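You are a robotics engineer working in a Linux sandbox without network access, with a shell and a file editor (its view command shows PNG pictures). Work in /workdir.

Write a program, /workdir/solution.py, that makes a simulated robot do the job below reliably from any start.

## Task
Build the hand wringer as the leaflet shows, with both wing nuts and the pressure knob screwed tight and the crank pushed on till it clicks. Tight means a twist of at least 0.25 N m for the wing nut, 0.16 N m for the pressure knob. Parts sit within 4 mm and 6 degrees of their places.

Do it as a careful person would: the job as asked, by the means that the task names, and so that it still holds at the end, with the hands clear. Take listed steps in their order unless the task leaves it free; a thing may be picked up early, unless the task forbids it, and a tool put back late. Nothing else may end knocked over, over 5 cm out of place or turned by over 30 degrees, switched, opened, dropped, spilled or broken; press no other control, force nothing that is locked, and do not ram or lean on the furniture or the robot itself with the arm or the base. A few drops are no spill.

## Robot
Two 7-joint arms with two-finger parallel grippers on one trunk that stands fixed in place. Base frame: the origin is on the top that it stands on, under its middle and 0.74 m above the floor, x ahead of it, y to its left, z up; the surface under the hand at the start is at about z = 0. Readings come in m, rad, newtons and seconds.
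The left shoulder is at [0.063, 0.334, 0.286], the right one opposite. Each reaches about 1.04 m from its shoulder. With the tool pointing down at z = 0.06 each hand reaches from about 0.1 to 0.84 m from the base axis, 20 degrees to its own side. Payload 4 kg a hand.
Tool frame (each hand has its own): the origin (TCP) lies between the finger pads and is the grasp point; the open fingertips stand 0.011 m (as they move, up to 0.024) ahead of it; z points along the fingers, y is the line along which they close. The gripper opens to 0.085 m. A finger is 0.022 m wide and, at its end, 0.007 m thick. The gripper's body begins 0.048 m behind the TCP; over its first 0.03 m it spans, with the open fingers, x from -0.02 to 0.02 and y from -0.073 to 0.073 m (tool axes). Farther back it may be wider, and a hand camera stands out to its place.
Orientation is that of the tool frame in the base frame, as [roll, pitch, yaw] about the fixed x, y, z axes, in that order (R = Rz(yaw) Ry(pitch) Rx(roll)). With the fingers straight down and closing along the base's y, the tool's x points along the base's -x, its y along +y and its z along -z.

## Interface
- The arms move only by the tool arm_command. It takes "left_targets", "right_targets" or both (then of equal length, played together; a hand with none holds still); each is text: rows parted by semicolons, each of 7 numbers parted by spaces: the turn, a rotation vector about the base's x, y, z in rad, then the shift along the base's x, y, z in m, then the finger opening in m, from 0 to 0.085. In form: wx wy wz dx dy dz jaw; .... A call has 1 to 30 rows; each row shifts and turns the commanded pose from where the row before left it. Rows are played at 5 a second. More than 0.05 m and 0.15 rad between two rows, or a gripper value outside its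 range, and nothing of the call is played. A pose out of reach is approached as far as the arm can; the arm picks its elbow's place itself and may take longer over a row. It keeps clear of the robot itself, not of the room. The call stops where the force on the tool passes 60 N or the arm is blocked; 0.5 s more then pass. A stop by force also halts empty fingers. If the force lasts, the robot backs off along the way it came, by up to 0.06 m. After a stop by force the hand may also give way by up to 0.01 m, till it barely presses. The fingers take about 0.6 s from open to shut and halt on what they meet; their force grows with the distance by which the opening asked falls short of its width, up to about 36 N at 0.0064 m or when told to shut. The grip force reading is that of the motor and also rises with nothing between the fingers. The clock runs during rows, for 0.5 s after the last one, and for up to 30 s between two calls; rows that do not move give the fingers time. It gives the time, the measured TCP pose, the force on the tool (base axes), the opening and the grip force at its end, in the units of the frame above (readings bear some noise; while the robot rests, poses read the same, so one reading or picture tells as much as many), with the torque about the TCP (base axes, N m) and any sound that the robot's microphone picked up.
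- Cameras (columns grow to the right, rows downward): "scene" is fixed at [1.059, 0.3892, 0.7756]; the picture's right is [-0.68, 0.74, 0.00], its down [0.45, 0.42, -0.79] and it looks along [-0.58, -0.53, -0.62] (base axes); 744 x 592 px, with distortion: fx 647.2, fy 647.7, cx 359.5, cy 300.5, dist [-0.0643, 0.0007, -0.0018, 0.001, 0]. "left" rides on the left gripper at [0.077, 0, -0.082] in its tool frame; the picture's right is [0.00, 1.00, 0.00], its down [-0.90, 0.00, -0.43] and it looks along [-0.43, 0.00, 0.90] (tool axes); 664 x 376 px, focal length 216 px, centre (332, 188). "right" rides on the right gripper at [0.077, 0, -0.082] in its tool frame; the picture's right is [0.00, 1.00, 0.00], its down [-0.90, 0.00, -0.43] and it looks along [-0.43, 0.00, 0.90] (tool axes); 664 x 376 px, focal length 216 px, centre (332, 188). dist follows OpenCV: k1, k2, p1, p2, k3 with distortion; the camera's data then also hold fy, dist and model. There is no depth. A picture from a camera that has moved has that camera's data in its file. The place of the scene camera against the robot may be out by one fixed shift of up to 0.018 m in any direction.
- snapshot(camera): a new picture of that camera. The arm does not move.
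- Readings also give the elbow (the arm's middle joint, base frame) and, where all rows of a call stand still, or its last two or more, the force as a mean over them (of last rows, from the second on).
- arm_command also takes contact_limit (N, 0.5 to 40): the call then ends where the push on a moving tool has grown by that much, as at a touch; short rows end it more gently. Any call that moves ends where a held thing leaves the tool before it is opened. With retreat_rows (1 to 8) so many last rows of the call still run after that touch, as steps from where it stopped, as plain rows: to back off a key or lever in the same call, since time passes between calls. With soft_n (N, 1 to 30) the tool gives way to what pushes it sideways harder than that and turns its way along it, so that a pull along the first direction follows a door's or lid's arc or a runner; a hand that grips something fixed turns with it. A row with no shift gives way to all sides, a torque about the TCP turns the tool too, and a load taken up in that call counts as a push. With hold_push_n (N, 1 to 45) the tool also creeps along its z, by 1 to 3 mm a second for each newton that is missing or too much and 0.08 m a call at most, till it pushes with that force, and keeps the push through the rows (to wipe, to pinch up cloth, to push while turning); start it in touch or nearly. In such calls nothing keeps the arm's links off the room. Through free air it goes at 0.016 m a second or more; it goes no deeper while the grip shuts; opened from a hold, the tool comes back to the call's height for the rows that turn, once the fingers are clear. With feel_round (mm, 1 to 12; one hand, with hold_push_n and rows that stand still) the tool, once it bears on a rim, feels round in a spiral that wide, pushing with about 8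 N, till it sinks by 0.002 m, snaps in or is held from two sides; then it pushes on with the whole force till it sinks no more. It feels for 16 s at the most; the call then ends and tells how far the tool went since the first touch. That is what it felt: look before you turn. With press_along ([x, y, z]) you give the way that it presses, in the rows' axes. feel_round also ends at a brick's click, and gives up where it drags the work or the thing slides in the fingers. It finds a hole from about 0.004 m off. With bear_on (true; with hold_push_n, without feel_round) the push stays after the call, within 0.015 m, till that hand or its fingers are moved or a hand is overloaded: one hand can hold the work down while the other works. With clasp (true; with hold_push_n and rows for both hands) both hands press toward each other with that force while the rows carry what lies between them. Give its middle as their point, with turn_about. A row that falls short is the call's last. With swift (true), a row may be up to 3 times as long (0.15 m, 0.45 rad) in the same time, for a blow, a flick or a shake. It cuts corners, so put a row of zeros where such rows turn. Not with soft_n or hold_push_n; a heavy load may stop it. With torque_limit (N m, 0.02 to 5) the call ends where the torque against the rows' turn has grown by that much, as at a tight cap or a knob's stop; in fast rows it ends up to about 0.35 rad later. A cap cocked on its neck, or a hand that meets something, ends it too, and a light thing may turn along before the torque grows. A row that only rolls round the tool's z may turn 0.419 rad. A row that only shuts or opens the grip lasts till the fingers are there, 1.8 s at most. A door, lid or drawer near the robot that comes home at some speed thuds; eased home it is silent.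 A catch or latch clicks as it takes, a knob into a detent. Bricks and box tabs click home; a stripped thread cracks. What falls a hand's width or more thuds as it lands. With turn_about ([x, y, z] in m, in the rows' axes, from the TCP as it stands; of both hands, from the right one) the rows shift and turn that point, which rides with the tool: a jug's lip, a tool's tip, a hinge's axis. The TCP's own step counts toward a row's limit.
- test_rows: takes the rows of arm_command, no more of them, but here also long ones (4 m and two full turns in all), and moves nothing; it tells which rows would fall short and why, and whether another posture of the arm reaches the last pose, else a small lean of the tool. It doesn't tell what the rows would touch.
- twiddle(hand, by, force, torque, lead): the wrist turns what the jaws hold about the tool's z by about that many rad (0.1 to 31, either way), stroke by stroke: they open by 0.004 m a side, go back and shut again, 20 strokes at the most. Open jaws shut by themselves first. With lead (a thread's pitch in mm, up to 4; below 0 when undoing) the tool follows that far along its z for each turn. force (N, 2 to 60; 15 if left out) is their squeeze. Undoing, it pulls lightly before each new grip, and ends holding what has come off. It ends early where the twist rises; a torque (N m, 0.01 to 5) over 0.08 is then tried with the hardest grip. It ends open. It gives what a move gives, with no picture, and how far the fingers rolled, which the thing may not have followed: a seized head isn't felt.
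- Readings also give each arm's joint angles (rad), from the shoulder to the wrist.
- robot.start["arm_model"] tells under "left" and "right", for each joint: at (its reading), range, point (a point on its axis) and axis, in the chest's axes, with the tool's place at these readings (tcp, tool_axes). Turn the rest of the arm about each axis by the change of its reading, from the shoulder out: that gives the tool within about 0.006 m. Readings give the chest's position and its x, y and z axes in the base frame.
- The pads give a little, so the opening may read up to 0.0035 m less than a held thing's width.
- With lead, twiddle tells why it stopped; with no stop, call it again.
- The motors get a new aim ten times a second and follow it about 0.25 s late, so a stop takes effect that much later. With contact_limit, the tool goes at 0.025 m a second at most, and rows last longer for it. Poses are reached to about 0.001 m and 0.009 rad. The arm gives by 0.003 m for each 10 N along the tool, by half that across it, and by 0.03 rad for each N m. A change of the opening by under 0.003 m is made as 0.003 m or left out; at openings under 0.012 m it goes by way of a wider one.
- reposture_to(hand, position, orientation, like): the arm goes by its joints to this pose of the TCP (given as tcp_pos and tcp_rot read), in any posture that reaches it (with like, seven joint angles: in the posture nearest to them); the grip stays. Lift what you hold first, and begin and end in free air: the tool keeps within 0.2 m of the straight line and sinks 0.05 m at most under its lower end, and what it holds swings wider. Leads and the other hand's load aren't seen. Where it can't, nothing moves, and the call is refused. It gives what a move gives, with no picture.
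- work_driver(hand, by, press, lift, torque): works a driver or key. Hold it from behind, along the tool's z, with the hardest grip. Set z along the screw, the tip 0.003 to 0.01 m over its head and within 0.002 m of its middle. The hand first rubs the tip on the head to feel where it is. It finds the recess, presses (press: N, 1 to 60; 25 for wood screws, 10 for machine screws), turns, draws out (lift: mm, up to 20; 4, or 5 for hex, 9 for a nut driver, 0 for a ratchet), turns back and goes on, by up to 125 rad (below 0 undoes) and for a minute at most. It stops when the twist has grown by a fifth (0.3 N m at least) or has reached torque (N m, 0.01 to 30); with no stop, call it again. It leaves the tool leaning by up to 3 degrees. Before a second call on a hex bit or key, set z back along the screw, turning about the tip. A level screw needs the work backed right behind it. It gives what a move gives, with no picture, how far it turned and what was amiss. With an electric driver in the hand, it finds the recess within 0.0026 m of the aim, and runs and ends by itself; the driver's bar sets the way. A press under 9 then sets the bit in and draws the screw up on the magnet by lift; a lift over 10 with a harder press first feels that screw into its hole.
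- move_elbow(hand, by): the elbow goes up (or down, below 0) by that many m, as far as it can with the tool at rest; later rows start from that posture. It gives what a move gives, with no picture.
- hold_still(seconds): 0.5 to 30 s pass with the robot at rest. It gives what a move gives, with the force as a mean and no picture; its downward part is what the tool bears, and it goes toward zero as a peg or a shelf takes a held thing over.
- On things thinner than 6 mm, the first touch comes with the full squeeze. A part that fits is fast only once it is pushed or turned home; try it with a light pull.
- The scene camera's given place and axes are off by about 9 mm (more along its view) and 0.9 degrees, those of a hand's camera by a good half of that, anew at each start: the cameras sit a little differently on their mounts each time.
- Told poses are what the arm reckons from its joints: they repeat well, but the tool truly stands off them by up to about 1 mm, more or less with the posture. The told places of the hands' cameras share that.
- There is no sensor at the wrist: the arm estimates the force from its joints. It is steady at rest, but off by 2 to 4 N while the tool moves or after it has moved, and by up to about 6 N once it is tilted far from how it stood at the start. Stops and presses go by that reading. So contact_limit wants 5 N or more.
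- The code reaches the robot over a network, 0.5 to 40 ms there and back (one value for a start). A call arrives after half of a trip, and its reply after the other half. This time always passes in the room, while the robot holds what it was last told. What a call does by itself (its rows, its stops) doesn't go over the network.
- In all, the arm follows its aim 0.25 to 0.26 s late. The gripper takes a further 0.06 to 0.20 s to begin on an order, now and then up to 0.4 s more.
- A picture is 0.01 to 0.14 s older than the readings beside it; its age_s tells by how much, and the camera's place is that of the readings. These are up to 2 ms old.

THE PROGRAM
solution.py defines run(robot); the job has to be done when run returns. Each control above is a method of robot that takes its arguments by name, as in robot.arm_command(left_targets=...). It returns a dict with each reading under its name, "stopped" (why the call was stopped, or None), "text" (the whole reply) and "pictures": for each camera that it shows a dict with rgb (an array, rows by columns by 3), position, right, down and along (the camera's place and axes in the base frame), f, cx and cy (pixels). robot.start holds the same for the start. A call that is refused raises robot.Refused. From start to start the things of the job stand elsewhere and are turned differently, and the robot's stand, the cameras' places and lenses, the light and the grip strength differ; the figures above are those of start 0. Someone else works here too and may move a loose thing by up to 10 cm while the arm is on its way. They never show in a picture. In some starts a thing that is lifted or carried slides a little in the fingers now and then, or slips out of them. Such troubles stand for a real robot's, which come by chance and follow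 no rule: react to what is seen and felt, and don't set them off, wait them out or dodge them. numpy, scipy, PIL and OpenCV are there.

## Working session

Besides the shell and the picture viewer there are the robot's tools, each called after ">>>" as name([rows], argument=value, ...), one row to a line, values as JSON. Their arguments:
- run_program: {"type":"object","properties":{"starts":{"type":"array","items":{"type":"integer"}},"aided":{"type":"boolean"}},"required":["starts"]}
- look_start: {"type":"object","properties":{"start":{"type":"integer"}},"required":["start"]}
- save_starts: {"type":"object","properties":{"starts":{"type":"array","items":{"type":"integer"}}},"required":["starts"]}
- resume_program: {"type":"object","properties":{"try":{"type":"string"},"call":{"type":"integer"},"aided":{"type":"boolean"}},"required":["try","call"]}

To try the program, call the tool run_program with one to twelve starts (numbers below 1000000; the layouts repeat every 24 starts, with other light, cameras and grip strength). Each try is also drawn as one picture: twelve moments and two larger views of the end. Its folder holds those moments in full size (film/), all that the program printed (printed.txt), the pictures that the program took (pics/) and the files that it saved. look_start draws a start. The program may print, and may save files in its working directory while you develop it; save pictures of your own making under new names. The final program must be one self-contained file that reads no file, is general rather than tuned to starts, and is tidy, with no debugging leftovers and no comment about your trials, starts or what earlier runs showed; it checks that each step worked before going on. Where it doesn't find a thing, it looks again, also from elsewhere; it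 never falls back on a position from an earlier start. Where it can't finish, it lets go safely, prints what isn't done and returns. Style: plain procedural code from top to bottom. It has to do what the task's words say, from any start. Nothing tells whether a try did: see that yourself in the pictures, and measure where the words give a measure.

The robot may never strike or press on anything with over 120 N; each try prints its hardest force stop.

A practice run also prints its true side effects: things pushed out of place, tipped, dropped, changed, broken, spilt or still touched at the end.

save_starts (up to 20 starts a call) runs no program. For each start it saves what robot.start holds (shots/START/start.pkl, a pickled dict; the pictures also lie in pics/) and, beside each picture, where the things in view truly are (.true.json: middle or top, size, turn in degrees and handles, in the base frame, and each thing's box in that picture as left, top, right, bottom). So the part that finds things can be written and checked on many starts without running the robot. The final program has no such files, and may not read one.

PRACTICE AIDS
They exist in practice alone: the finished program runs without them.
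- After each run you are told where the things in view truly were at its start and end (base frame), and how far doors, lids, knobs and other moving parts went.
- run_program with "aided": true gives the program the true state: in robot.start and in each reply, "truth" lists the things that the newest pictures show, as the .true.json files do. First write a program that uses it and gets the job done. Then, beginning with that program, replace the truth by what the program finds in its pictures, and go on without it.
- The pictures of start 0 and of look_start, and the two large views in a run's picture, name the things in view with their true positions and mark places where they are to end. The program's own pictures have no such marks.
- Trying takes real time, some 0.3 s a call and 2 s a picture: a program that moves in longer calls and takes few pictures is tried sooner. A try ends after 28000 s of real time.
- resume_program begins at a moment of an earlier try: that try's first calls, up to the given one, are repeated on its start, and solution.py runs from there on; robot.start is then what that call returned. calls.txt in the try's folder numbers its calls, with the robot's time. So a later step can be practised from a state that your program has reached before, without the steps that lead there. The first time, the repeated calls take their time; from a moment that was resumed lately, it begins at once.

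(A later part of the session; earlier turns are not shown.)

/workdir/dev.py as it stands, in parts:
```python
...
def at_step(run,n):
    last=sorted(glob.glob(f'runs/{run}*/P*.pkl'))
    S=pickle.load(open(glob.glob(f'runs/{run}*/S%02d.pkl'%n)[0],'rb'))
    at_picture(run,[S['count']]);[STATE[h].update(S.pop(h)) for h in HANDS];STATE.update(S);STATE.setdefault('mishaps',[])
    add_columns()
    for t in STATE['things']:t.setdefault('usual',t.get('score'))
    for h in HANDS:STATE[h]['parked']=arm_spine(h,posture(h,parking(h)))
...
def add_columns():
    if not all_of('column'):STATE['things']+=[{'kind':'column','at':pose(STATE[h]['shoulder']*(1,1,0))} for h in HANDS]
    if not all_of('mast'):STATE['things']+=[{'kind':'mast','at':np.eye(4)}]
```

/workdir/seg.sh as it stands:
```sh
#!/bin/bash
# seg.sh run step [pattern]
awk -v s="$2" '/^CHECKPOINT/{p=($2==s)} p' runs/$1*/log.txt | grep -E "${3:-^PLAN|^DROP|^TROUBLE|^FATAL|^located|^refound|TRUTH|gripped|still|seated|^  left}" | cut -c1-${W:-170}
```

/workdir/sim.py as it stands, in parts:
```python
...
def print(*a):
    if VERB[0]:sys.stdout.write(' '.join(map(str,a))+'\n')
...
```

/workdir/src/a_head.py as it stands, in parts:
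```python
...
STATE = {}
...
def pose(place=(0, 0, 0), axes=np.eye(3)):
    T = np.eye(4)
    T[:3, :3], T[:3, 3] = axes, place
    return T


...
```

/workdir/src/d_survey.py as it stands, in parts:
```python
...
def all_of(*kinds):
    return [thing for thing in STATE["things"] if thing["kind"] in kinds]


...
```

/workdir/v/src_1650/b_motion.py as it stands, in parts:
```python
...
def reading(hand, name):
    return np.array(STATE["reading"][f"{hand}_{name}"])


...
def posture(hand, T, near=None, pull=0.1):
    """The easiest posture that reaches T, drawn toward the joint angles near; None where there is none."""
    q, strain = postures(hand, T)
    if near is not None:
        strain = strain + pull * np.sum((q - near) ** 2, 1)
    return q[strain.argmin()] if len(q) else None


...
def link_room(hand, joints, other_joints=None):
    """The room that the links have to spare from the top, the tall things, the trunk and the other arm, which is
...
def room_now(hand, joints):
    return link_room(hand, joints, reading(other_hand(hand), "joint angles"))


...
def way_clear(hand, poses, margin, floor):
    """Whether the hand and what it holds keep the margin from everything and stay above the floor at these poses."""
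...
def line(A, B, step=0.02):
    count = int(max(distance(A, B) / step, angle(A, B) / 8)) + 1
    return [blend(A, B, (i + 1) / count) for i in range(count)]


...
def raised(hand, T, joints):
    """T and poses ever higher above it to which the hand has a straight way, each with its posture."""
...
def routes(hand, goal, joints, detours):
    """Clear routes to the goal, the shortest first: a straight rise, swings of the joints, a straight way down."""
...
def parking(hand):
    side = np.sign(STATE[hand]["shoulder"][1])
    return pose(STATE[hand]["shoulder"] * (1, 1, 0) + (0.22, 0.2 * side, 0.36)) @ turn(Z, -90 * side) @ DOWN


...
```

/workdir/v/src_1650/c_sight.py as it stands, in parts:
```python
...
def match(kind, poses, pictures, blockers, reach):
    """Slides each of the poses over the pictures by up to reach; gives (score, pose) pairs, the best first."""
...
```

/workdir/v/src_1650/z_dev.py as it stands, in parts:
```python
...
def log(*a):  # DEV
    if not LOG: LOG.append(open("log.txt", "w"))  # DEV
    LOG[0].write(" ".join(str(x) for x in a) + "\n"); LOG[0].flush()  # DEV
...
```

>>> run_program(starts=[100,101,102,103,104,105,106,107,108,109,110,111])

```text
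start 100: the program ran to its end; ended at 1790 s after 799 calls; force stops 0; side effects: none; picture: runs/024_start100/film.png
truly, at the start (base frame, m): drip pan middle [0.198, 0.255, 0.011], turned 102.0 degrees; lower bearing middle [0.455, -0.371, 0.013], turned -114.0 degrees; upper bearing middle [0.378, -0.375, 0.013], turned 76.0 degrees; lower bearing middle [0.461, -0.125, 0.013], turned -30.0 degrees; upper bearing middle [0.552, -0.292, 0.013], turned 50.0 degrees; lower roller middle [0.415, -0.442, 0.026], turned 90.0 degrees; upper roller middle [0.433, -0.522, 0.026], turned 90.0 degrees; leaf spring middle [0.482, 0.275, 0.01], turned -10.0 degrees; top bar middle [0.423, -0.645, 0.01], turned -11.0 degrees; wringer washer middle [0.538, -0.172, 0.017], turned 90.0 degrees; wringer washer middle [0.538, -0.118, 0.017], turned 90.0 degrees; feed board middle [0.359, 0.056, 0.006], turned 170.0 degrees; wing nut middle [0.518, -0.362, 0.011], turned -94.0 degrees; wing nut middle [0.456, -0.266, 0.011], turned -102.0 degrees; pressure knob middle [0.372, -0.027, 0.017], turned 170.0 degrees; wringer crank middle [0.518, 0.148, 0.012], turned -14.0 degrees
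truly, at the end (base frame, m): drip pan middle [0.325, -0.19, 0.027], turned -90.0 degrees; lower bearing middle [0.326, -0.079, 0.069], turned 90.0 degrees; upper bearing middle [0.325, -0.302, 0.127], turned 90.0 degrees; lower bearing middle [0.325, -0.302, 0.069], turned -90.0 degrees; upper bearing middle [0.325, -0.078, 0.127], turned -90.0 degrees; lower roller middle [0.325, -0.175, 0.078], turned 0.0 degrees; upper roller middle [0.324, -0.192, 0.118], turned 179.0 degrees; leaf spring middle [0.326, -0.191, 0.149], turned -90.0 degrees; top bar middle [0.325, -0.189, 0.175], turned 90.0 degrees; feed board middle [0.381, -0.19, 0.086], turned -90.0 degrees; wing nut middle [0.306, -0.078, 0.19], turned 137.0 degrees; wing nut middle [0.344, -0.302, 0.19], turned 75.0 degrees; pressure knob middle [0.325, -0.189, 0.185], turned -37.0 degrees; wringer crank middle [0.325, -0.01, 0.052], turned 0.0 degrees; leaflet middle [0.09, -0.615, 0.133], turned 104.0 degrees; roller rest middle [0.432, -0.482, 0.008], turned 90.0 degrees
The wringer is built.

start 101: the program ran to its end; ended at 1788 s after 808 calls; force stops 0; side effects: none; picture: runs/024_start101/film.png
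truly, at the start (base frame, m): drip pan middle [0.488, 0.142, 0.011], turned -152.0 degrees; lower bearing middle [0.498, -0.385, 0.013], turned 59.0 degrees; upper bearing middle [0.467, -0.476, 0.013], turned -179.0 degrees; lower bearing middle [0.314, -0.481, 0.013], turned 69.0 degrees; upper bearing middle [0.449, -0.276, 0.013], turned -91.0 degrees; lower roller middle [0.404, -0.554, 0.026], turned 90.0 degrees; upper roller middle [0.421, -0.634, 0.026], turned 90.0 degrees; leaf spring middle [0.311, 0.165, 0.01], turned -72.0 degrees; top bar middle [0.368, -0.807, 0.01], turned 1.0 degrees; wringer washer middle [0.554, -0.26, 0.017], turned 103.0 degrees; wringer washer middle [0.542, -0.208, 0.017], turned 103.0 degrees; feed board middle [0.262, -0.057, 0.006], turned -175.0 degrees; wing nut middle [0.411, -0.484, 0.011], turned -144.0 degrees; wing nut middle [0.441, -0.107, 0.011], turned 161.0 degrees; pressure knob middle [0.594, -0.219, 0.017], turned 115.0 degrees; wringer crank middle [0.5, -0.014, 0.012], turned 74.0 degrees
truly, at the end (base frame, m): drip pan middle [0.325, -0.291, 0.027], turned -90.0 degrees; lower bearing middle [0.325, -0.403, 0.069], turned 90.0 degrees; upper bearing middle [0.325, -0.179, 0.127], turned -90.0 degrees; lower bearing middle [0.326, -0.178, 0.069], turned 90.0 degrees; upper bearing middle [0.325, -0.403, 0.127], turned 90.0 degrees; lower roller middle [0.325, -0.275, 0.078], turned 0.0 degrees; upper roller middle [0.324, -0.292, 0.118], turned 180.0 degrees; leaf spring middle [0.326, -0.291, 0.149], turned 90.0 degrees; top bar middle [0.325, -0.29, 0.175], turned 90.0 degrees; wringer washer middle [0.344, -0.402, 0.178], turned -46.0 degrees; wringer washer middle [0.305, -0.178, 0.178],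 turned -71.0 degrees; feed board middle [0.381, -0.29, 0.086], turned 90.0 degrees; wing nut middle [0.306, -0.178, 0.19], turned 123.0 degrees; wing nut middle [0.344, -0.402, 0.19], turned -113.0 degrees; pressure knob middle [0.325, -0.29, 0.185], turned -51.0 degrees; wringer crank middle [0.326, -0.11, 0.052], turned 0.0 degrees
The wringer is built.

start 102: the program ran to its end; ended at 1684 s after 783 calls; force stops 0; side effects: none; picture: runs/024_start102/film.png
truly, at the start (base frame, m): drip pan middle [0.395, 0.107, 0.011], turned -148.0 degrees; lower bearing middle [0.563, -0.331, 0.013], turned 7.0 degrees; upper bearing middle [0.559, -0.454, 0.013], turned -175.0 degrees; lower bearing middle [0.343, -0.478, 0.013], turned -173.0 degrees; upper bearing middle [0.422, -0.471, 0.013], turned -26.0 degrees; lower roller middle [0.431, -0.557, 0.026], turned 85.0 degrees; upper roller middle [0.441, -0.639, 0.026], turned 85.0 degrees; leaf spring middle [0.229, -0.1, 0.01], turned -177.0 degrees; top bar middle [0.347, -0.82, 0.01], turned -29.0 degrees; wringer washer middle [0.5, -0.287, 0.017], turned 90.0 degrees; wringer washer middle [0.5, -0.233, 0.017], turned 90.0 degrees; feed board middle [0.35, -0.019, 0.006], turned -176.0 degrees; wing nut middle [0.48, -0.39, 0.011], turned -122.0 degrees; wing nut middle [0.556, 0.088, 0.011], turned 4.0 degrees; pressure knob middle [0.298, -0.063, 0.012], turned -95.0 degrees; wringer crank middle [0.559, -0.014, 0.012], turned 162.0 degrees
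truly, at the end (base frame, m): drip pan middle [0.326, -0.29, 0.027], turned 90.0 degrees; lower bearing middle [0.325, -0.403, 0.069], turned -90.0 degrees; upper bearing middle [0.325, -0.178, 0.127], turned -90.0 degrees; lower bearing middle [0.326, -0.179, 0.069], turned -90.0 degrees; upper bearing middle [0.325, -0.402, 0.127], turned 90.0 degrees; lower roller middle [0.325, -0.275, 0.078], turned 0.0 degrees; upper roller middle [0.324, -0.291, 0.118], turned 180.0 degrees; leaf spring middle [0.326, -0.29, 0.149], turned -90.0 degrees; top bar middle [0.325, -0.289, 0.175], turned -90.0 degrees; wringer washer middle [0.306, -0.178, 0.178], turned -90.0 degrees; wringer washer middle [0.345, -0.402, 0.178], turned -60.0 degrees; feed board middle [0.381, -0.29, 0.086], turned -90.0 degrees; wing nut middle [0.344, -0.402, 0.19], turned 71.0 degrees; wing nut middle [0.306, -0.178, 0.19], turned -77.0 degrees; pressure knob middle [0.325, -0.289, 0.185], turned -18.0 degrees; wringer crank middle [0.325, -0.11, 0.052], turned 0.0 degrees
The wringer is built.

start 103: the program ran to its end; ended at 1859 s after 814 calls; force stops 0; side effects: none; picture: runs/024_start103/film.png
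truly, at the start (base frame, m): drip pan middle [0.308, 0.268, 0.011], turned -89.0 degrees; lower bearing middle [0.151, -0.333, 0.013], turned 174.0 degrees; upper bearing middle [0.46, -0.37, 0.013], turned 94.0 degrees; lower bearing middle [0.402, -0.157, 0.013], turned -172.0 degrees; upper bearing middle [0.455, -0.274, 0.013], turned -21.0 degrees; lower roller middle [0.354, -0.495, 0.026], turned 95.0 degrees; upper roller middle [0.378, -0.573, 0.026], turned 95.0 degrees; leaf spring middle [0.248, 0.111, 0.01], turned -176.0 degrees; top bar middle [0.33, -0.761, 0.01], turned 111.0 degrees; wringer washer middle [0.505, -0.176, 0.017], turned 96.0 degrees; wringer washer middle [0.5, -0.123, 0.017], turned 96.0 degrees; feed board middle [0.3, -0.021, 0.006], turned -21.0 degrees; wing nut middle [0.501, 0.033, 0.011], turned -99.0 degrees; wing nut middle [0.517, -0.278, 0.011], turned 91.0 degrees; pressure knob middle [0.394, 0.023, 0.017], turned 61.0 degrees; wringer crank middle [0.471, 0.191, 0.012], turned 177.0 degrees
truly, at the end (base frame, m): drip pan middle [0.276, -0.24, 0.027], turned 90.0 degrees; lower bearing middle [0.276, -0.129, 0.069], turned 90.0 degrees; upper bearing middle [0.275, -0.129, 0.127], turned 90.0 degrees; lower bearing middle [0.275, -0.353, 0.069], turned -90.0 degrees; upper bearing middle [0.275, -0.353, 0.126], turned -90.0 degrees; lower roller middle [0.275, -0.225, 0.078], turned 0.0 degrees; upper roller middle [0.274, -0.242, 0.118], turned -179.0 degrees; leaf spring middle [0.276, -0.241, 0.149], turned -90.0 degrees; top bar middle [0.275, -0.24, 0.175], turned -90.0 degrees; wringer washer middle [0.294, -0.352, 0.178], turned -52.0 degrees; wringer washer middle [0.256, -0.128, 0.178], turned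 -84.0 degrees; feed board middle [0.331, -0.24, 0.086], turned 90.0 degrees; wing nut middle [0.256, -0.128, 0.19], turned 127.0 degrees; wing nut middle [0.294, -0.352, 0.19], turned -99.0 degrees; pressure knob middle [0.275, -0.24, 0.185], turned -98.0 degrees; wringer crank middle [0.274, -0.06, 0.052], turned -180.0 degrees
Trying again: the pressure knob slipped out of the fingers.
The wringer is built.

start 104: the program ran to its end; ended at 1047 s after 455 calls; force stops 0; side effects: none; picture: runs/024_start104/film.png
truly, at the start (base frame, m): drip pan middle [0.357, 0.173, 0.011], turned -148.0 degrees; lower bearing middle [0.183, -0.39, 0.013], turned 153.0 degrees; upper bearing middle [0.557, -0.542, 0.013], turned 167.0 degrees; lower bearing middle [0.469, -0.323, 0.013], turned -2.0 degrees; upper bearing middle [0.529, -0.399, 0.013], turned -103.0 degrees; lower roller middle [0.349, -0.522, 0.026], turned 92.0 degrees; upper roller middle [0.369, -0.601, 0.026], turned 92.0 degrees; leaf spring middle [0.375, 0.045, 0.01], turned -180.0 degrees; top bar middle [0.42, -0.749, 0.01], turned -164.0 degrees; wringer washer middle [0.538, -0.272, 0.017], turned 90.0 degrees; wringer washer middle [0.538, -0.218, 0.017], turned 90.0 degrees; feed board middle [0.393, -0.067, 0.006], turned -6.0 degrees; wing nut middle [0.516, -0.451, 0.011], turned 33.0 degrees; wing nut middle [0.441, -0.415, 0.011], turned 67.0 degrees; pressure knob middle [0.384, -0.036, 0.028], turned 105.0 degrees; wringer crank middle [0.581, 0.0, 0.012], turned -105.0 degrees
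truly, at the end (base frame, m): drip pan middle [0.325, -0.29, 0.027], turned 90.0 degrees; lower bearing middle [0.325, -0.178, 0.069], turned -90.0 degrees; upper bearing middle [0.325, -0.402, 0.127], turned -90.0 degrees; lower bearing middle [0.325, -0.402, 0.069], turned -90.0 degrees; upper bearing middle [0.325, -0.178, 0.127], turned 90.0 degrees; lower roller middle [0.326, -0.273, 0.078], turned 0.0 degrees; upper roller middle [0.324, -0.29, 0.118], turned -180.0 degrees; leaf spring middle [0.372, 0.023, 0.012], turned -158.0 degrees; top bar middle [0.42, -0.749, 0.01], turned -164.0 degrees; wringer washer middle [0.538, -0.272, 0.017], turned 90.0 degrees; wringer washer middle [0.538, -0.218, 0.017], turned 90.0 degrees; feed board middle [0.393, -0.067, 0.006], turned -6.0 degrees; wing nut middle [0.516, -0.451, 0.011], turned 33.0 degrees; wing nut middle [0.441, -0.415, 0.011], turned 67.0 degrees; pressure knob middle [0.384, -0.036, 0.028], turned -166.0 degrees; wringer crank middle [0.581, 0.0, 0.012], turned -105.0 degrees
Trying again: the leaf spring slipped out of the fingers.
Stopped: no grip was found that moves the leaf spring. Not done: leaf spring, top bar, washer, washer, wing nut, wing nut, pressure knob, feed board, crank.

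start 105: the program ran to its end; ended at 751 s after 215 calls; force stops 0; side effects: none; picture: runs/024_start105/film.png
truly, at the start (base frame, m): drip pan middle [0.401, 0.209, 0.011], turned 12.0 degrees; lower bearing middle [0.251, -0.467, 0.013], turned 166.0 degrees; upper bearing middle [0.228, -0.406, 0.013], turned -165.0 degrees; lower bearing middle [0.382, -0.1, 0.013], turned 143.0 degrees; upper bearing middle [0.563, -0.148, 0.013], turned -145.0 degrees; lower roller middle [0.368, -0.579, 0.026], turned 93.0 degrees; upper roller middle [0.389, -0.658, 0.026], turned 93.0 degrees; leaf spring middle [0.309, 0.069, 0.01], turned 12.0 degrees; top bar middle [0.37, -0.814, 0.01], turned 8.0 degrees; wringer washer middle [0.525, -0.348, 0.017], turned 81.0 degrees; wringer washer middle [0.533, -0.294, 0.017], turned 81.0 degrees; feed board middle [0.36, -0.02, 0.006], turned -180.0 degrees; wing nut middle [0.436, -0.504, 0.011], turned 154.0 degrees; wing nut middle [0.481, -0.141, 0.011], turned -103.0 degrees; pressure knob middle [0.344, -0.04, 0.028], turned -122.0 degrees; wringer crank middle [0.489, 0.063, 0.012], turned 88.0 degrees
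truly, at the end (base frame, m): drip pan middle [0.325, -0.291, 0.027], turned 90.0 degrees; lower bearing middle [0.325, -0.178, 0.069], turned -90.0 degrees; upper bearing middle [0.228, -0.406, 0.013], turned -165.0 degrees; lower bearing middle [0.325, -0.402, 0.069], turned -90.0 degrees; upper bearing middle [0.563, -0.148, 0.013], turned -145.0 degrees; lower roller middle [0.368, -0.579, 0.026], turned 93.0 degrees; upper roller middle [0.389, -0.658, 0.026], turned 93.0 degrees; leaf spring middle [0.309, 0.069, 0.01], turned 12.0 degrees; top bar middle [0.37, -0.814, 0.01], turned 8.0 degrees; wringer washer middle [0.525, -0.348, 0.017], turned 81.0 degrees; wringer washer middle [0.533, -0.294, 0.017], turned 81.0 degrees; feed board middle [0.36, -0.02, 0.006], turned -180.0 degrees; wing nut middle [0.436, -0.504, 0.011], turned 154.0 degrees; wing nut middle [0.481, -0.141, 0.011], turned -103.0 degrees; pressure knob middle [0.344, -0.04, 0.028], turned -122.0 degrees; wringer crank middle [0.489, 0.063, 0.012], turned 88.0 degrees
Trying again: the lower bearing slipped out of the fingers.
Trying again: the left hand found no way to its goal.
Trying again: the left hand found no way to its goal.
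Trying again: the left hand found no way to its goal.
Trying again: the left hand found no way to its goal.
Trying again: the left hand found no way to its goal.
Trying again: the left hand found no way to its goal.
Trying again: the left hand found no way to its goal.
Trying again: the left hand found no way to its goal.
Trying again: the left hand found no way to its goal.
Trying again: the left hand found no way to its goal.
Trying again: the left hand found no way to its goal.
Trying again: the left hand found no way to its goal.
Trying again: the left hand found no way to its goal.
Trying again: the left hand found no way to its goal.
Stopped: the lower roller couldn't be brought to its place. Not done: lower roller, upper roller, upper bearing, upper bearing, leaf spring, top bar, washer, washer, wing nut, wing nut, pressure knob, feed board, crank.
The left hand isn't clear: the left hand found no way to its goal.

start 106: the program ran to its end; ended at 1871 s after 818 calls; force stops 0; side effects: none; picture: runs/024_start106/film.png
truly, at the start (base frame, m): drip pan middle [0.39, 0.227, 0.011], turned 44.0 degrees; lower bearing middle [0.559, -0.659, 0.013], turned -77.0 degrees; upper bearing middle [0.542, -0.376, 0.013], turned 171.0 degrees; lower bearing middle [0.453, -0.416, 0.013], turned 22.0 degrees; upper bearing middle [0.534, -0.479, 0.013], turned -59.0 degrees; lower roller middle [0.318, -0.54, 0.026], turned 95.0 degrees; upper roller middle [0.343, -0.618, 0.026], turned 95.0 degrees; leaf spring middle [0.277, 0.06, 0.01], turned 175.0 degrees; top bar middle [0.282, -0.796, 0.01], turned -148.0 degrees; wringer washer middle [0.535, -0.238, 0.017], turned 96.0 degrees; wringer washer middle [0.529, -0.184, 0.017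], turned 96.0 degrees; feed board middle [0.328, -0.01, 0.006], turned 178.0 degrees; wing nut middle [0.455, -0.282, 0.011], turned -86.0 degrees; wing nut middle [0.456, -0.12, 0.011], turned 94.0 degrees; pressure knob middle [0.31, -0.062, 0.017], turned -121.0 degrees; wringer crank middle [0.579, -0.017, 0.012], turned -46.0 degrees
truly, at the end (base frame, m): drip pan middle [0.325, -0.29, 0.027], turned -90.0 degrees; lower bearing middle [0.325, -0.403, 0.069], turned -90.0 degrees; upper bearing middle [0.325, -0.403, 0.127], turned -90.0 degrees; lower bearing middle [0.326, -0.179, 0.069], turned 90.0 degrees; upper bearing middle [0.325, -0.179, 0.127], turned -90.0 degrees; lower roller middle [0.325, -0.275, 0.078], turned 0.0 degrees; upper roller middle [0.324, -0.292, 0.118], turned 180.0 degrees; leaf spring middle [0.326, -0.291, 0.149], turned -90.0 degrees; top bar middle [0.325, -0.29, 0.175], turned 90.0 degrees; wringer washer middle [0.305, -0.178, 0.178], turned -81.0 degrees; wringer washer middle [0.344, -0.402, 0.178], turned -51.0 degrees; feed board middle [0.38, -0.29, 0.086], turned 90.0 degrees; wing nut middle [0.306, -0.178, 0.19], turned 119.0 degrees; wing nut middle [0.344, -0.402, 0.19], turned -105.0 degrees; pressure knob middle [0.325, -0.29, 0.185], turned -69.0 degrees; wringer crank middle [0.326, -0.11, 0.052], turned 0.0 degrees
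Trying again: the upper bearing slipped out of the fingers.
The wringer is built.

start 107: the program ran to its end; ended at 1910 s after 891 calls; force stops 0; side effects: none; picture: runs/024_start107/film.png
truly, at the start (base frame, m): drip pan middle [0.44, 0.249, 0.011], turned -73.0 degrees; lower bearing middle [0.541, -0.366, 0.013], turned 97.0 degrees; upper bearing middle [0.229, -0.317, 0.013], turned 13.0 degrees; lower bearing middle [0.529, -0.428, 0.013], turned -50.0 degrees; upper bearing middle [0.605, -0.383, 0.013], turned 29.0 degrees; lower roller middle [0.355, -0.513, 0.026], turned 100.0 degrees; upper roller middle [0.386, -0.589, 0.026], turned 100.0 degrees; leaf spring middle [0.425, 0.095, 0.01], turned -180.0 degrees; top bar middle [0.446, -0.751, 0.01], turned -14.0 degrees; wringer washer middle [0.577, -0.218, 0.017], turned 89.0 degrees; wringer washer middle [0.577, -0.164, 0.017], turned 89.0 degrees; feed board middle [0.396, -0.001, 0.006], turned 175.0 degrees; wing nut middle [0.403, -0.065, 0.011], turned -167.0 degrees; wing nut middle [0.511, -0.126, 0.011], turned 47.0 degrees; pressure knob middle [0.59, 0.026, 0.017], turned -173.0 degrees; wringer crank middle [0.61, 0.109, 0.012], turned -114.0 degrees
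truly, at the end (base frame, m): drip pan middle [0.375, -0.24, 0.027], turned 90.0 degrees; lower bearing middle [0.376, -0.128, 0.069], turned 90.0 degrees; upper bearing middle [0.375, -0.352, 0.127], turned 90.0 degrees; lower bearing middle [0.376, -0.352, 0.069], turned -90.0 degrees; upper bearing middle [0.375, -0.128, 0.127], turned -90.0 degrees; lower roller middle [0.376, -0.225, 0.078], turned 0.0 degrees; upper roller middle [0.374, -0.241, 0.118], turned -180.0 degrees; leaf spring middle [0.376, -0.241, 0.149], turned -90.0 degrees; top bar middle [0.375, -0.24, 0.175], turned -90.0 degrees; wringer washer middle [0.356, -0.128, 0.178], turned -91.0 degrees; wringer washer middle [0.395, -0.352, 0.178], turned -61.0 degrees; feed board middle [0.431, -0.24, 0.086], turned -90.0 degrees; wing nut middle [0.394, -0.352, 0.19], turned 84.0 degrees; wing nut middle [0.356, -0.128, 0.19], turned 124.0 degrees; pressure knob middle [0.375, -0.24, 0.185], turned -60.0 degrees; wringer crank middle [0.374, -0.06, 0.052], turned 180.0 degrees
FATAL the crank is on, but doesn't hang straight down

start 108: the program ran to its end; ended at 1865 s after 868 calls; force stops 0; side effects: none; picture: runs/024_start108/film.png
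truly, at the start (base frame, m): drip pan middle [0.353, 0.215, 0.011], turned 17.0 degrees; lower bearing middle [0.21, -0.333, 0.013], turned -37.0 degrees; upper bearing middle [0.547, -0.43, 0.013], turned -131.0 degrees; lower bearing middle [0.454, -0.409, 0.013], turned 48.0 degrees; upper bearing middle [0.583, -0.539, 0.013], turned -106.0 degrees; lower roller middle [0.387, -0.542, 0.026], turned 90.0 degrees; upper roller middle [0.404, -0.622, 0.026], turned 90.0 degrees; leaf spring middle [0.433, 0.05, 0.01], turned 170.0 degrees; top bar middle [0.341, -0.754, 0.01], turned -20.0 degrees; wringer washer middle [0.513, -0.273, 0.017], turned 69.0 degrees; wringer washer middle [0.532, -0.223, 0.017], turned 69.0 degrees; feed board middle [0.337, -0.051, 0.006], turned -167.0 degrees; wing nut middle [0.506, -0.361, 0.011], turned -78.0 degrees; wing nut middle [0.443, -0.214, 0.011], turned 82.0 degrees; pressure knob middle [0.428, -0.066, 0.017], turned 104.0 degrees; wringer crank middle [0.528, -0.058, 0.012], turned 180.0 degrees
truly, at the end (base frame, m): drip pan middle [0.325, -0.291, 0.027], turned -90.0 degrees; lower bearing middle [0.326, -0.179, 0.069], turned -90.0 degrees; upper bearing middle [0.325, -0.403, 0.127], turned -90.0 degrees; lower bearing middle [0.325, -0.403, 0.069], turned 90.0 degrees; upper bearing middle [0.325, -0.179, 0.127], turned -90.0 degrees; lower roller middle [0.325, -0.275, 0.078], turned 0.0 degrees; upper roller middle [0.324, -0.292, 0.118], turned 180.0 degrees; leaf spring middle [0.326, -0.291, 0.149], turned 90.0 degrees; top bar middle [0.325, -0.29, 0.175], turned -90.0 degrees; feed board middle [0.381, -0.29, 0.086], turned -90.0 degrees; wing nut middle [0.306, -0.178, 0.19], turned 122.0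 degrees; wing nut middle [0.344, -0.402, 0.19], turned 70.0 degrees; pressure knob middle [0.325, -0.29, 0.185], turned 124.0 degrees; wringer crank middle [0.326, -0.11, 0.052], turned 0.0 degrees; roller rest middle [0.404, -0.583, 0.008], turned 90.0 degrees; leaflet middle [0.011, -0.623, 0.133], turned 92.0 degrees
Trying again: the pressure knob didn't go into its place.
The wringer is built.

start 109: the program ran to its end; ended at 1799 s after 808 calls; force stops 0; side effects: none; picture: runs/024_start109/film.png
truly, at the start (base frame, m): drip pan middle [0.385, 0.155, 0.011], turned -169.0 degrees; lower bearing middle [0.446, -0.46, 0.013], turned 104.0 degrees; upper bearing middle [0.528, -0.535, 0.013], turned -6.0 degrees; lower bearing middle [0.295, -0.459, 0.013], turned -114.0 degrees; upper bearing middle [0.528, -0.434, 0.013], turned -101.0 degrees; lower roller middle [0.344, -0.567, 0.026], turned 99.0 degrees; upper roller middle [0.374, -0.643, 0.026], turned 99.0 degrees; leaf spring middle [0.203, -0.108, 0.01], turned -176.0 degrees; top bar middle [0.404, -0.772, 0.01], turned 13.0 degrees; wringer washer middle [0.478, -0.268, 0.017], turned 82.0 degrees; wringer washer middle [0.486, -0.215, 0.017], turned 82.0 degrees; feed board middle [0.233, 0.008, 0.006], turned 172.0 degrees; wing nut middle [0.484, -0.347, 0.011], turned -145.0 degrees; wing nut middle [0.427, -0.052, 0.011], turned -133.0 degrees; pressure knob middle [0.241, 0.094, 0.017], turned -106.0 degrees; wringer crank middle [0.443, 0.04, 0.012], turned 167.0 degrees
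truly, at the end (base frame, m): drip pan middle [0.324, -0.291, 0.027], turned -90.0 degrees; lower bearing middle [0.325, -0.403, 0.069], turned 90.0 degrees; upper bearing middle [0.325, -0.402, 0.127], turned 90.0 degrees; lower bearing middle [0.326, -0.179, 0.069], turned -90.0 degrees; upper bearing middle [0.325, -0.179, 0.127], turned -90.0 degrees; lower roller middle [0.325, -0.275, 0.078], turned 0.0 degrees; upper roller middle [0.324, -0.292, 0.118], turned 180.0 degrees; leaf spring middle [0.326, -0.29, 0.149], turned -90.0 degrees; top bar middle [0.325, -0.29, 0.175], turned -90.0 degrees; wringer washer middle [0.306, -0.178, 0.178], turned -66.0 degrees; wringer washer middle [0.344, -0.402, 0.178], turned -38.0 degrees; feed board middle [0.381, -0.29, 0.086], turned 90.0 degrees; wing nut middle [0.344, -0.402, 0.19], turned -105.0 degrees; wing nut middle [0.306, -0.178, 0.19], turned -55.0 degrees; pressure knob middle [0.325, -0.29, 0.185], turned 132.0 degrees; wringer crank middle [0.325, -0.11, 0.052], turned -180.0 degrees
Trying again: the upper roller slipped out of the fingers.
The wringer is built.

start 110: the program ran to its end; ended at 895 s after 433 calls; force stops 0; side effects: wr washer1 is still touched; picture: runs/024_start110/film.png
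truly, at the start (base frame, m): drip pan middle [0.264, 0.207, 0.011], turned 6.0 degrees; lower bearing middle [0.314, -0.059, 0.013], turned 84.0 degrees; upper bearing middle [0.523, -0.32, 0.013], turned -172.0 degrees; lower bearing middle [0.489, 0.018, 0.013], turned -90.0 degrees; upper bearing middle [0.408, -0.398, 0.013], turned 129.0 degrees; lower roller middle [0.361, -0.488, 0.026], turned 89.0 degrees; upper roller middle [0.377, -0.569, 0.026], turned 89.0 degrees; leaf spring middle [0.345, 0.104, 0.01], turned -178.0 degrees; top bar middle [0.347, -0.695, 0.01], turned -4.0 degrees; wringer washer middle [0.508, -0.245, 0.017], turned 96.0 degrees; wringer washer middle [0.502, -0.191, 0.017], turned 96.0 degrees; feed board middle [0.258, 0.031, 0.006], turned -173.0 degrees; wing nut middle [0.427, -0.14, 0.011], turned 86.0 degrees; wing nut middle [0.408, -0.045, 0.011], turned -125.0 degrees; pressure knob middle [0.205, -0.017, 0.017], turned 126.0 degrees; wringer crank middle [0.406, -0.269, 0.012], turned 112.0 degrees
truly, at the end (base frame, m): drip pan middle [0.276, -0.241, 0.027], turned 90.0 degrees; lower bearing middle [0.275, -0.352, 0.069], turned 90.0 degrees; upper bearing middle [0.275, -0.128, 0.127], turned 90.0 degrees; lower bearing middle [0.275, -0.128, 0.069], turned -90.0 degrees; upper bearing middle [0.275, -0.352, 0.127], turned 90.0 degrees; lower roller middle [0.275, -0.222, 0.078], turned 0.0 degrees; upper roller middle [0.274, -0.239, 0.118], turned 180.0 degrees; leaf spring middle [0.276, -0.239, 0.149], turned -90.0 degrees; top bar middle [0.275, -0.24, 0.175], turned 90.0 degrees; wringer washer middle [0.508, -0.245, 0.017], turned 96.0 degrees; wringer washer middle [0.291, -0.354, 0.206], turned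 -43.0 degrees; feed board middle [0.258, 0.031, 0.006], turned -173.0 degrees; wing nut middle [0.427, -0.14, 0.011], turned 86.0 degrees; wing nut middle [0.408, -0.045, 0.011], turned -125.0 degrees; pressure knob middle [0.205, -0.017, 0.017], turned 126.0 degrees; wringer crank middle [0.406, -0.269, 0.012], turned 112.0 degrees
Trying again: the washer didn't go into its place.
FATAL no place was found to lay the washer down
Stopped: no place was found to lay the washer down. Not done: washer, washer, wing nut, wing nut, pressure knob, feed board, crank.
The right hand isn't clear: no place was found to lay the washer down.

start 111: the program ran to its end; ended at 2079 s after 898 calls; force stops 0; side effects: none; picture: runs/024_start111/film.png
truly, at the start (base frame, m): drip pan middle [0.438, 0.212, 0.011], turned -99.0 degrees; lower bearing middle [0.545, -0.574, 0.013], turned -58.0 degrees; upper bearing middle [0.552, -0.434, 0.013], turned -73.0 degrees; lower bearing middle [0.199, -0.4, 0.013], turned -79.0 degrees; upper bearing middle [0.462, -0.388, 0.013], turned 159.0 degrees; lower roller middle [0.334, -0.541, 0.026], turned 80.0 degrees; upper roller middle [0.337, -0.623, 0.026], turned 80.0 degrees; leaf spring middle [0.353, 0.04, 0.01], turned 180.0 degrees; top bar middle [0.418, -0.775, 0.01], turned 26.0 degrees; wringer washer middle [0.558, -0.294, 0.017], turned 92.0 degrees; wringer washer middle [0.557, -0.24, 0.017], turned 92.0 degrees; feed board middle [0.402, -0.035, 0.006], turned -177.0 degrees; wing nut middle [0.391, -0.447, 0.011], turned -131.0 degrees; wing nut middle [0.231, -0.08, 0.011], turned -42.0 degrees; pressure knob middle [0.42, -0.04, 0.028], turned 156.0 degrees; wringer crank middle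 [0.422, -0.159, 0.034], turned 101.0 degrees
truly, at the end (base frame, m): drip pan middle [0.326, -0.289, 0.027], turned 90.0 degrees; lower bearing middle [0.325, -0.402, 0.069], turned -90.0 degrees; upper bearing middle [0.325, -0.402, 0.127], turned -90.0 degrees; lower bearing middle [0.324, -0.179, 0.069], turned 90.0 degrees; upper bearing middle [0.325, -0.178, 0.127], turned -90.0 degrees; lower roller middle [0.326, -0.275, 0.078], turned -180.0 degrees; upper roller middle [0.326, -0.292, 0.118], turned 0.0 degrees; leaf spring middle [0.324, -0.291, 0.149], turned 90.0 degrees; top bar middle [0.325, -0.29, 0.175], turned 90.0 degrees; wringer washer middle [0.306, -0.178, 0.178], turned -86.0 degrees; wringer washer middle [0.344, -0.403, 0.178], turned -36.0 degrees; feed board middle [0.381, -0.289, 0.086], turned 90.0 degrees; wing nut middle [0.344, -0.402, 0.19], turned 76.0 degrees; wing nut middle [0.306, -0.178, 0.19], turned -55.0 degrees; pressure knob middle [0.325, -0.29, 0.185], turned -51.0 degrees; wringer crank middle [0.326, -0.11, 0.052], turned 0.0 degrees
Trying again: the lower bearing slipped out of the fingers.
The wringer is built.
```

```bash
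cd /workdir; echo 104; W=170 ./seg.sh 024_start104 7 '^PLAN|^plan|^TROUBLE|^FATAL|^located|^refound|gripped|still|seated|^  left|stopped' | head -30; echo 105; grep -n 'TROUBLE\|refused\|CHECKP' runs/024_start105/log.txt | head -12 | cut -c1-260
```

```text
104
plan leaf spring 264 136
PLAN leaf spring [('right', 0.0, 0.0), ('right', 0.1, 0.0)]  [ 0.  0. -1.] [ 0.     0.    33.131] 
refound leaf spring 1.88 moved [-0.093 -0.184  0.547] 0.3 low 0.5
  gripped leaf spring 24.0 of 24.0 38.9
398 arm_command {} 858.2 stopped in row 2 (right hand): the held thing left the tool; the commanded pose is now the measured one NOTE heard: thud
TROUBLE the leaf spring slipped out of the fingers
refound leaf spring 1.44 moved [ -3.779 -21.888 -88.943] 92.1 low -0.8
located leaf spring flat True best 0 0.97 first 0.97
refound leaf spring 1.45 moved [0.62  0.374 0.306] 0.0 low -0.5
located leaf spring flat True best 0 0.95 first 0.95
plan leaf spring 0 136
refound leaf spring 1.45 moved [ 0.12  -0.584 -0.054] 0.1 low -0.6
located leaf spring flat True best 0 0.96 first 0.96
refound leaf spring 1.47 moved [-0.44   0.239 -0.154] 0.1 low -0.8
located leaf spring flat True best 0 0.99 first 0.99
plan leaf spring 0 136
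FATAL no grip was found that moves the leaf spring
105
373:CHECKPOINT 0 calls 45 clock 102.9 cpu 91
473:CHECKPOINT 1 calls 77 clock 205.6 cpu 98
580:CHECKPOINT 2 calls 110 clock 279.7 cpu 108
639:TROUBLE the lower bearing slipped out of the fingers
875:CHECKPOINT 3 calls 200 clock 514.4 cpu 181
881:TROUBLE the left hand found no way to its goal
887:TROUBLE the left hand found no way to its goal
893:TROUBLE the left hand found no way to its goal
899:TROUBLE the left hand found no way to its goal
905:TROUBLE the left hand found no way to its goal
911:TROUBLE the left hand found no way to its goal
917:TROUBLE the left hand found no way to its goal
```

```bash
cd /workdir; echo 107; W=170 ./seg.sh 024_start107 15 '^PLAN|^TROUBLE|^FATAL|gripped|seated|^  left|stopped|NOTE (share|crank|heard)' | head -30; echo 110; W=170 ./seg.sh 024_start110 9 '^PLAN|^TROUBLE|^FATAL|gripped|seated|^  left|held|corrected|refound' | head -34; echo 108;  W=170 ./seg.sh 024_start108 13 '^PLAN|^TROUBLE|^FATAL|gripped|seated|^  left|held|corrected|refound' | head -30
```

```text
107
PLAN crank [('right', 0.2, 0.0), ('right', 1.7, 0.0)]  [ 0.951 -0.309  0.   ] [-16.237  27.276   0.   ] 
  gripped crank 24.8 of 25.0 28.2
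  left 1.1 slack 0.008
790 arm_command {} 1775.5  NOTE heard: snap
  seated crank [-0.44  -0.734  0.439] 3.4 0.64
NOTE share 0.6547983292697462
NOTE crank raised by 86.4
NOTE share 0.5962530942788073
NOTE crank raised by 4.3
NOTE share 0.6132304536402908
NOTE crank raised by 4.5
NOTE share 0.6151613595015761
NOTE crank raised by 4.5
NOTE share 0.6129794956276244
NOTE crank raised by 3.6
FATAL the crank is on, but doesn't hang straight down
110
PLAN washer [('right', 0.0, 0.0), ('right', 1.4, 0.004)]  [ 0.  0. -1.] [ 0.     0.    20.977] 
refound washer 2.04 moved [-0.299 -0.167 -0.439] 0.8 low 15.8
  gripped washer 22.0 of 22.2 37.5
  held washer slid [ 0.659 -0.024  0.495] 0.0 0.72
  corrected [-1.955 -0.978 -0.348] 0.32
  left 11.7 slack 0.007
  held washer slid [2.804 0.136 0.417] 28.1 0.71
  corrected [4.855 2.938 0.012] 27.97
  held washer slid [-0.542 -0.144  4.188] 4.0 0.73
  corrected [ 1.049 -1.417 -5.124] 4.04
  held washer slid [-0.001  0.049 -0.082] 0.0 0.69
  corrected [-1.427  1.336  0.552] 0.38
  left 8.9 slack 0.007
  held washer slid [ 0.091  0.041 -0.143] 0.0 0.73
  corrected [-1.284 -0.469  0.329] 0.41
  left 9.3 slack 0.007
  held washer slid [ 0.059  0.048 -0.213] 0.0 0.74
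  corrected [-1.29  -0.361  0.424] 0.42
  left 8.9 slack 0.007
  held washer slid [-0.167 -0.059  0.185] 0.0 0.74
  corrected [-0.538 -0.102 -0.319] 0.25
  left 9.9 slack 0.007
  held washer slid [ 0.166 -0.016  0.308] 0.0 0.76
  corrected [-1.015 -0.444 -0.582] 0.28
  left 15.5 slack 0.007
TROUBLE the washer didn't go into its place
FATAL no place was found to lay the washer down
108
refound rack 2.10 moved [-0.368 -0.239 -0.077] 0.1 low -0.6
PLAN pressure knob [('right', 0.7, 0.0), ('right', 2.1, 0.0)]  [-0.848  0.    -0.53 ] [15.552  0.    51.718] 
refound pressure knob 1.64 moved [ 0.716 -0.748 -0.559] 1.1 low -0.1
  gripped pressure knob 34.0 of 34.0 35.1
  held pressure knob slid [3.395 0.166 3.477] 3.3 0.57
  corrected [ 0.318 -0.876 -5.275] 3.35
  held pressure knob slid [-0.023 -0.003 -0.037] 0.2 0.50
  corrected [ 0.056 -0.162 -0.039] 0.17
  left 28.5 slack 0.003
  held pressure knob slid [-0.066 -0.095 -0.023] 0.2 0.53
  corrected [ 0.032 -0.519 -0.884] 0.25
  left 28.3 slack 0.003
  held pressure knob slid [-0.023 -0.055 -0.019] 0.1 0.52
  corrected [ 0.138 -0.487 -1.011] 0.20
  left 28.3 slack 0.003
  held pressure knob slid [-0.032 -0.062 -0.045] 0.1 0.53
  corrected [ 0.515 -0.622 -0.767] 0.16
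  left 28.3 slack 0.003
  held pressure knob slid [ 0.006 -0.083  0.023] 0.1 0.54
  corrected [ 0.419 -0.653 -1.044] 0.17
  left 28.1 slack 0.003
  held pressure knob slid [-0.041 -0.071 -0.063] 0.1 0.53
  corrected [ 0.601 -0.612 -0.81 ] 0.10
  left 28.2 slack 0.003
TROUBLE the pressure knob didn't go into its place
refound pressure knob 1.94 moved [-2.604  1.752 -1.608] 179.8 low -0.1
refound rack 2.11 moved [ 0.8   -0.328  0.117] 0.3 low -0.4
PLAN pressure knob [('right', 1.3, 0.0), ('right', 1.3, 0.0)]  [ 0.707  0.    -0.707] [-12.967   0.     54.967] 
refound pressure knob 1.69 moved [ 0.178 -0.039  0.137] 0.4 low -0.2
  gripped pressure knob 33.6 of 34.0 34.7
```

```bash
cd /workdir; cat > slips.py <<'E'
import glob,sys,re
for d in sorted(g for a in sys.argv[1:] for g in glob.glob(f'runs/{a}*')):
    L=open(d+'/log.txt').read().splitlines();t=0;tg=0;last=''
    for i,l in enumerate(L):
        m=re.match(r'\d+ (\w+) (\{.*?\}) ([\d.]+) ?(.*)',l)
        if m:tp,t=t,float(m[3]);last=m[1]+m[2][:22]+' '+m[4][:50]
        if 'gripped' in l:tg=t;g=l.strip()
        if l.startswith('TROUBLE') and 'slipped' in l and not any(x.startswith('DROP') for x in L[i-8:i]):print(d[5:],g,'| %.1f-%.1f s |'%(tp-tg,t-tg),last)
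E
python3 slips.py 019 020 024; sed -n 876,882p runs/024_start105/log.txt | cut -c1-200;  sed -n 639,874p runs/024_start105/log.txt | grep -v '^picture\|judge\|sweep\|tumbled\|    fit' | grep -n 'left\|PLAN\|located' | tail -14 | cut -c1-200
```

```text
020_start56 gripped drip pan 57.9 of 57.6 44.0 | 12.0-13.5 s | arm_command{} stopped in row 1 (right hand): the held thing left
020_start62 gripped leaf spring 23.9 of 24.0 38.5 | 1.2-1.8 s | reposture_to{'hand': 'right'} stopped (right hand): the held thing left the tool
020_start62 gripped top bar 56.0 of 56.0 38.7 | 3.5-5.8 s | reposture_to{'hand': 'right'} stopped (right hand): the held thing left the tool
024_start103 gripped pressure knob 34.1 of 34.0 38.2 | 0.0-1.4 s | arm_command{} stopped in row 3 (right hand): the held thing left
024_start104 gripped leaf spring 24.0 of 24.0 38.9 | 1.1-2.4 s | arm_command{} stopped in row 2 (right hand): the held thing left
024_start105 gripped lower bearing 29.4 of 29.6 41.0 | 2.9-4.3 s | reposture_to{'hand': 'right'} stopped (right hand): the held thing left the tool
024_start106 gripped upper bearing 29.7 of 29.6 35.5 | 1.2-4.3 s | reposture_to{'hand': 'right'} stopped (right hand): the held thing left the tool
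024_start109 gripped upper roller 39.6 of 40.0 42.0 | 0.0-1.4 s | arm_command{} stopped in row 3 (right hand): the held thing left
024_start111 gripped lower bearing 36.8 of 37.0 37.7 | 3.0-4.9 s | reposture_to{'hand': 'right'} stopped (right hand): the held thing left the tool
plan lower roller 56 116
PLAN lower roller [('right', 0.6, 0.0), ('right', 0.6, 0.0)]  [ 0.  0. -1.] [ 0.    14.    15.642] 
route right [array([ 0.327, -0.271,  0.266]), array([ 0.283, -0.535,  0.36 ])] [ 0.283 -0.535  0.36 ]
201 reposture_to {'hand': 'right'} 529.9 
    right off [-0.026 -0.098 -0.594] 0.2 q [-0.429 -0.031  0.311  1.717  0.007  1.456 -0.831] F [ 3.1 -0.2 -0.8] T [0.17 0.54 0.01] w 43.5
TROUBLE the left hand found no way to its goal
plan lower roller 56 116
134:    left off [-0.123 -0.018 -0.365] 0.1 q [ 0.606  0.761 -0.534  1.466  0.571  1.482  1.901] F [-0.2  1.  -2.1] T [-0.07 -0.12  0.11] w 29.4
135:188 reposture_to {'hand': 'left'} 496.7 
136:    left off [ 0.26  -0.248  0.176] 0.1 q [ 1.208  0.613 -0.532  1.407  1.093  1.452  1.173] F [-2.4  1.8 -1.8] T [-0.24 -0.44 -0.08] w 29.4
138:    left off [-0.24   0.052  0.076] 0.1 q [ 1.22   0.738 -0.504  1.548  1.189  1.325  0.949] F [-1.6  0.1  1.1] T [ 0.   -0.14 -0.04] w 29.4
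143:192 snapshot {'camera': 'left'} None 
144:  registered left [-1.351 -0.736  1.218] [-1.56  -3.209  0.038] 0.78 [0.166 0.061 0.231]
148:    left off [-0.085 -0.273 -0.118] 0.2 q [ 1.22   0.737 -0.506  1.55   1.187  1.326  0.948] F [-2.6  0.   0.2] T [ 0.03 -0.27 -0.05] w 29.4
151:    left off [ 0.115 -0.273 -0.018] 0.1 q [ 1.22   0.737 -0.506  1.548  1.187  1.326  0.948] F [-2.6  0.1  0.1] T [ 0.01 -0.27 -0.05] w 29.4
153:    left off [-0.185 -0.273  1.782] 0.4 q [ 1.267  0.929 -0.424  1.621  1.319  1.199  0.703] F [-3.9  1.4  5.6] T [-0.11 -0.21 -0.03] w 29.4
154:  left -0.2 slack 0.003
156:    left off [-0.385 -0.173  1.682] 0.4 q [ 1.269  0.929 -0.424  1.621  1.319  1.199  0.703] F [-3.9  0.7  1.8] T [-0.08 -0.15 -0.04] w 43.5
158:    left off [-0.744 -0.496 -0.429] 0.3 q [ 1.323  0.857 -0.468  1.611  1.23   1.281  0.738] F [-1.8  0.4 -0.9] T [-0.09 -0.33 -0.08] w 43.5
163:200 snapshot {'camera': 'left'} None 
164:  registered left [-0.426 -1.092  1.204] [-3.688 -2.484 -3.875] 0.65 [0.114 0.073 0.183]
```

```bash
cd /workdir; sed -n '/^def at_step/,/^def topview/p' dev.py | cut -c1-200; cat > t35.py <<'E'
from dev import *
def diag(hand):
    T,q=STATE[hand]['aim'],reading(hand,'joint angles');print('aim',T[:3,3],T[:3,2],'q',q,'room',room_now(hand,q),link_room(hand,q),'raised',[(a[2,3].round(2)) for a,_ in raised(hand,T,q)])
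    for rise in (0.05,0.1,.16,.23):
        up=pose(rise*Z)@T;p=posture(hand,up,q,100)
        print(rise,p,None if p is None else (np.abs(p-q).max().round(2),room_now(hand,p).round(3)),way_clear(hand,line(T,up,.03)[1:],.001,0))
if __name__=='__main__':
    at_step('024_start105',3);add_columns()
    STATE['reading']['left_joint angles']=[1.323,0.857,-0.468,1.611,1.23,1.281,0.738];STATE['reading']['right_joint angles']=[-0.429,-0.031,0.311,1.717,0.007,1.456,-0.831]
    print(STATE['right']['shoulder'],all_of('frame')[0]['at'][:3,3]);diag('left')
    import time;t=time.time();print(next(routes('left',parking('left'),posture('left',parking('left'),reading('left','joint angles')),True),None),time.time()-t)
E
python3 t35.py; sed -n '/^def frame_shape/,/^def bearing_shape/p' src/a_head.py | grep -n 'steel'; ls runs/024_start110/F*.png | tail -9 | tr '\n' ' '
```

```text
def at_step(run,n):
    last=sorted(glob.glob(f'runs/{run}*/P*.pkl'))
    S=pickle.load(open(glob.glob(f'runs/{run}*/S%02d.pkl'%n)[0],'rb'))
    at_picture(run,[S['count']]);[STATE[h].update(S.pop(h)) for h in HANDS];STATE.update(S);STATE.setdefault('mishaps',[])
    add_columns()
    for t in STATE['things']:t.setdefault('usual',t.get('score'))
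    for h in HANDS:STATE[h]['parked']=arm_spine(h,posture(h,parking(h)))
COL={'brown':(40,70,120),'green':(60,130,50),'steel':(170,170,170),'black':(30,30,30),'red':(40,40,200),'cream':(190,225,235),'blue':(160,110,70),'slate':(90,70,60),'brass':(40,160,200),'wood':(110,17
def topview(extra=(),k=650,things=None):
[ 0.063 -0.335  0.286] [ 0.327 -0.291  0.   ]
aim [ 0.261 -0.178  0.125] [ 0.707 -0.002 -0.707] q [ 1.323  0.857 -0.468  1.611  1.23   1.281  0.738] room 0.004253191662831862 0.004253191662831862 raised [np.float64(0.12)]
0.05 [ 1.314  0.77  -0.502  1.581  1.172  1.348  0.838] (np.float64(0.1), np.float64(-0.006)) True
0.1 [ 1.296  0.698 -0.533  1.531  1.128  1.413  0.94 ] (np.float64(0.2), np.float64(-0.012)) True
0.16 [ 1.28   0.627 -0.566  1.446  1.086  1.501  1.066] (np.float64(0.33), np.float64(-0.018)) True
0.23 [ 1.278  0.567 -0.588  1.31   1.057  1.614  1.218] (np.float64(0.48), np.float64(-0.023)) True
None 4.450625419616699
6:            ("steel", lathe([(4, 80.7), (4, 92.4), (2.5, 95.8)], 56, 112, 12))]
10:        pieces += [("steel", lathe([(4, 164.7), (4, 191.5), (3, 193.7)], -19 * side, 112 * side, 12)),
runs/024_start110/F079.png runs/024_start110/F081.png runs/024_start110/F083.png runs/024_start110/F085.png runs/024_start110/F087.png runs/024_start110/F089.png runs/024_start110/F091.png runs/024_start110/F093.png runs/024_start110/F095.png 
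```

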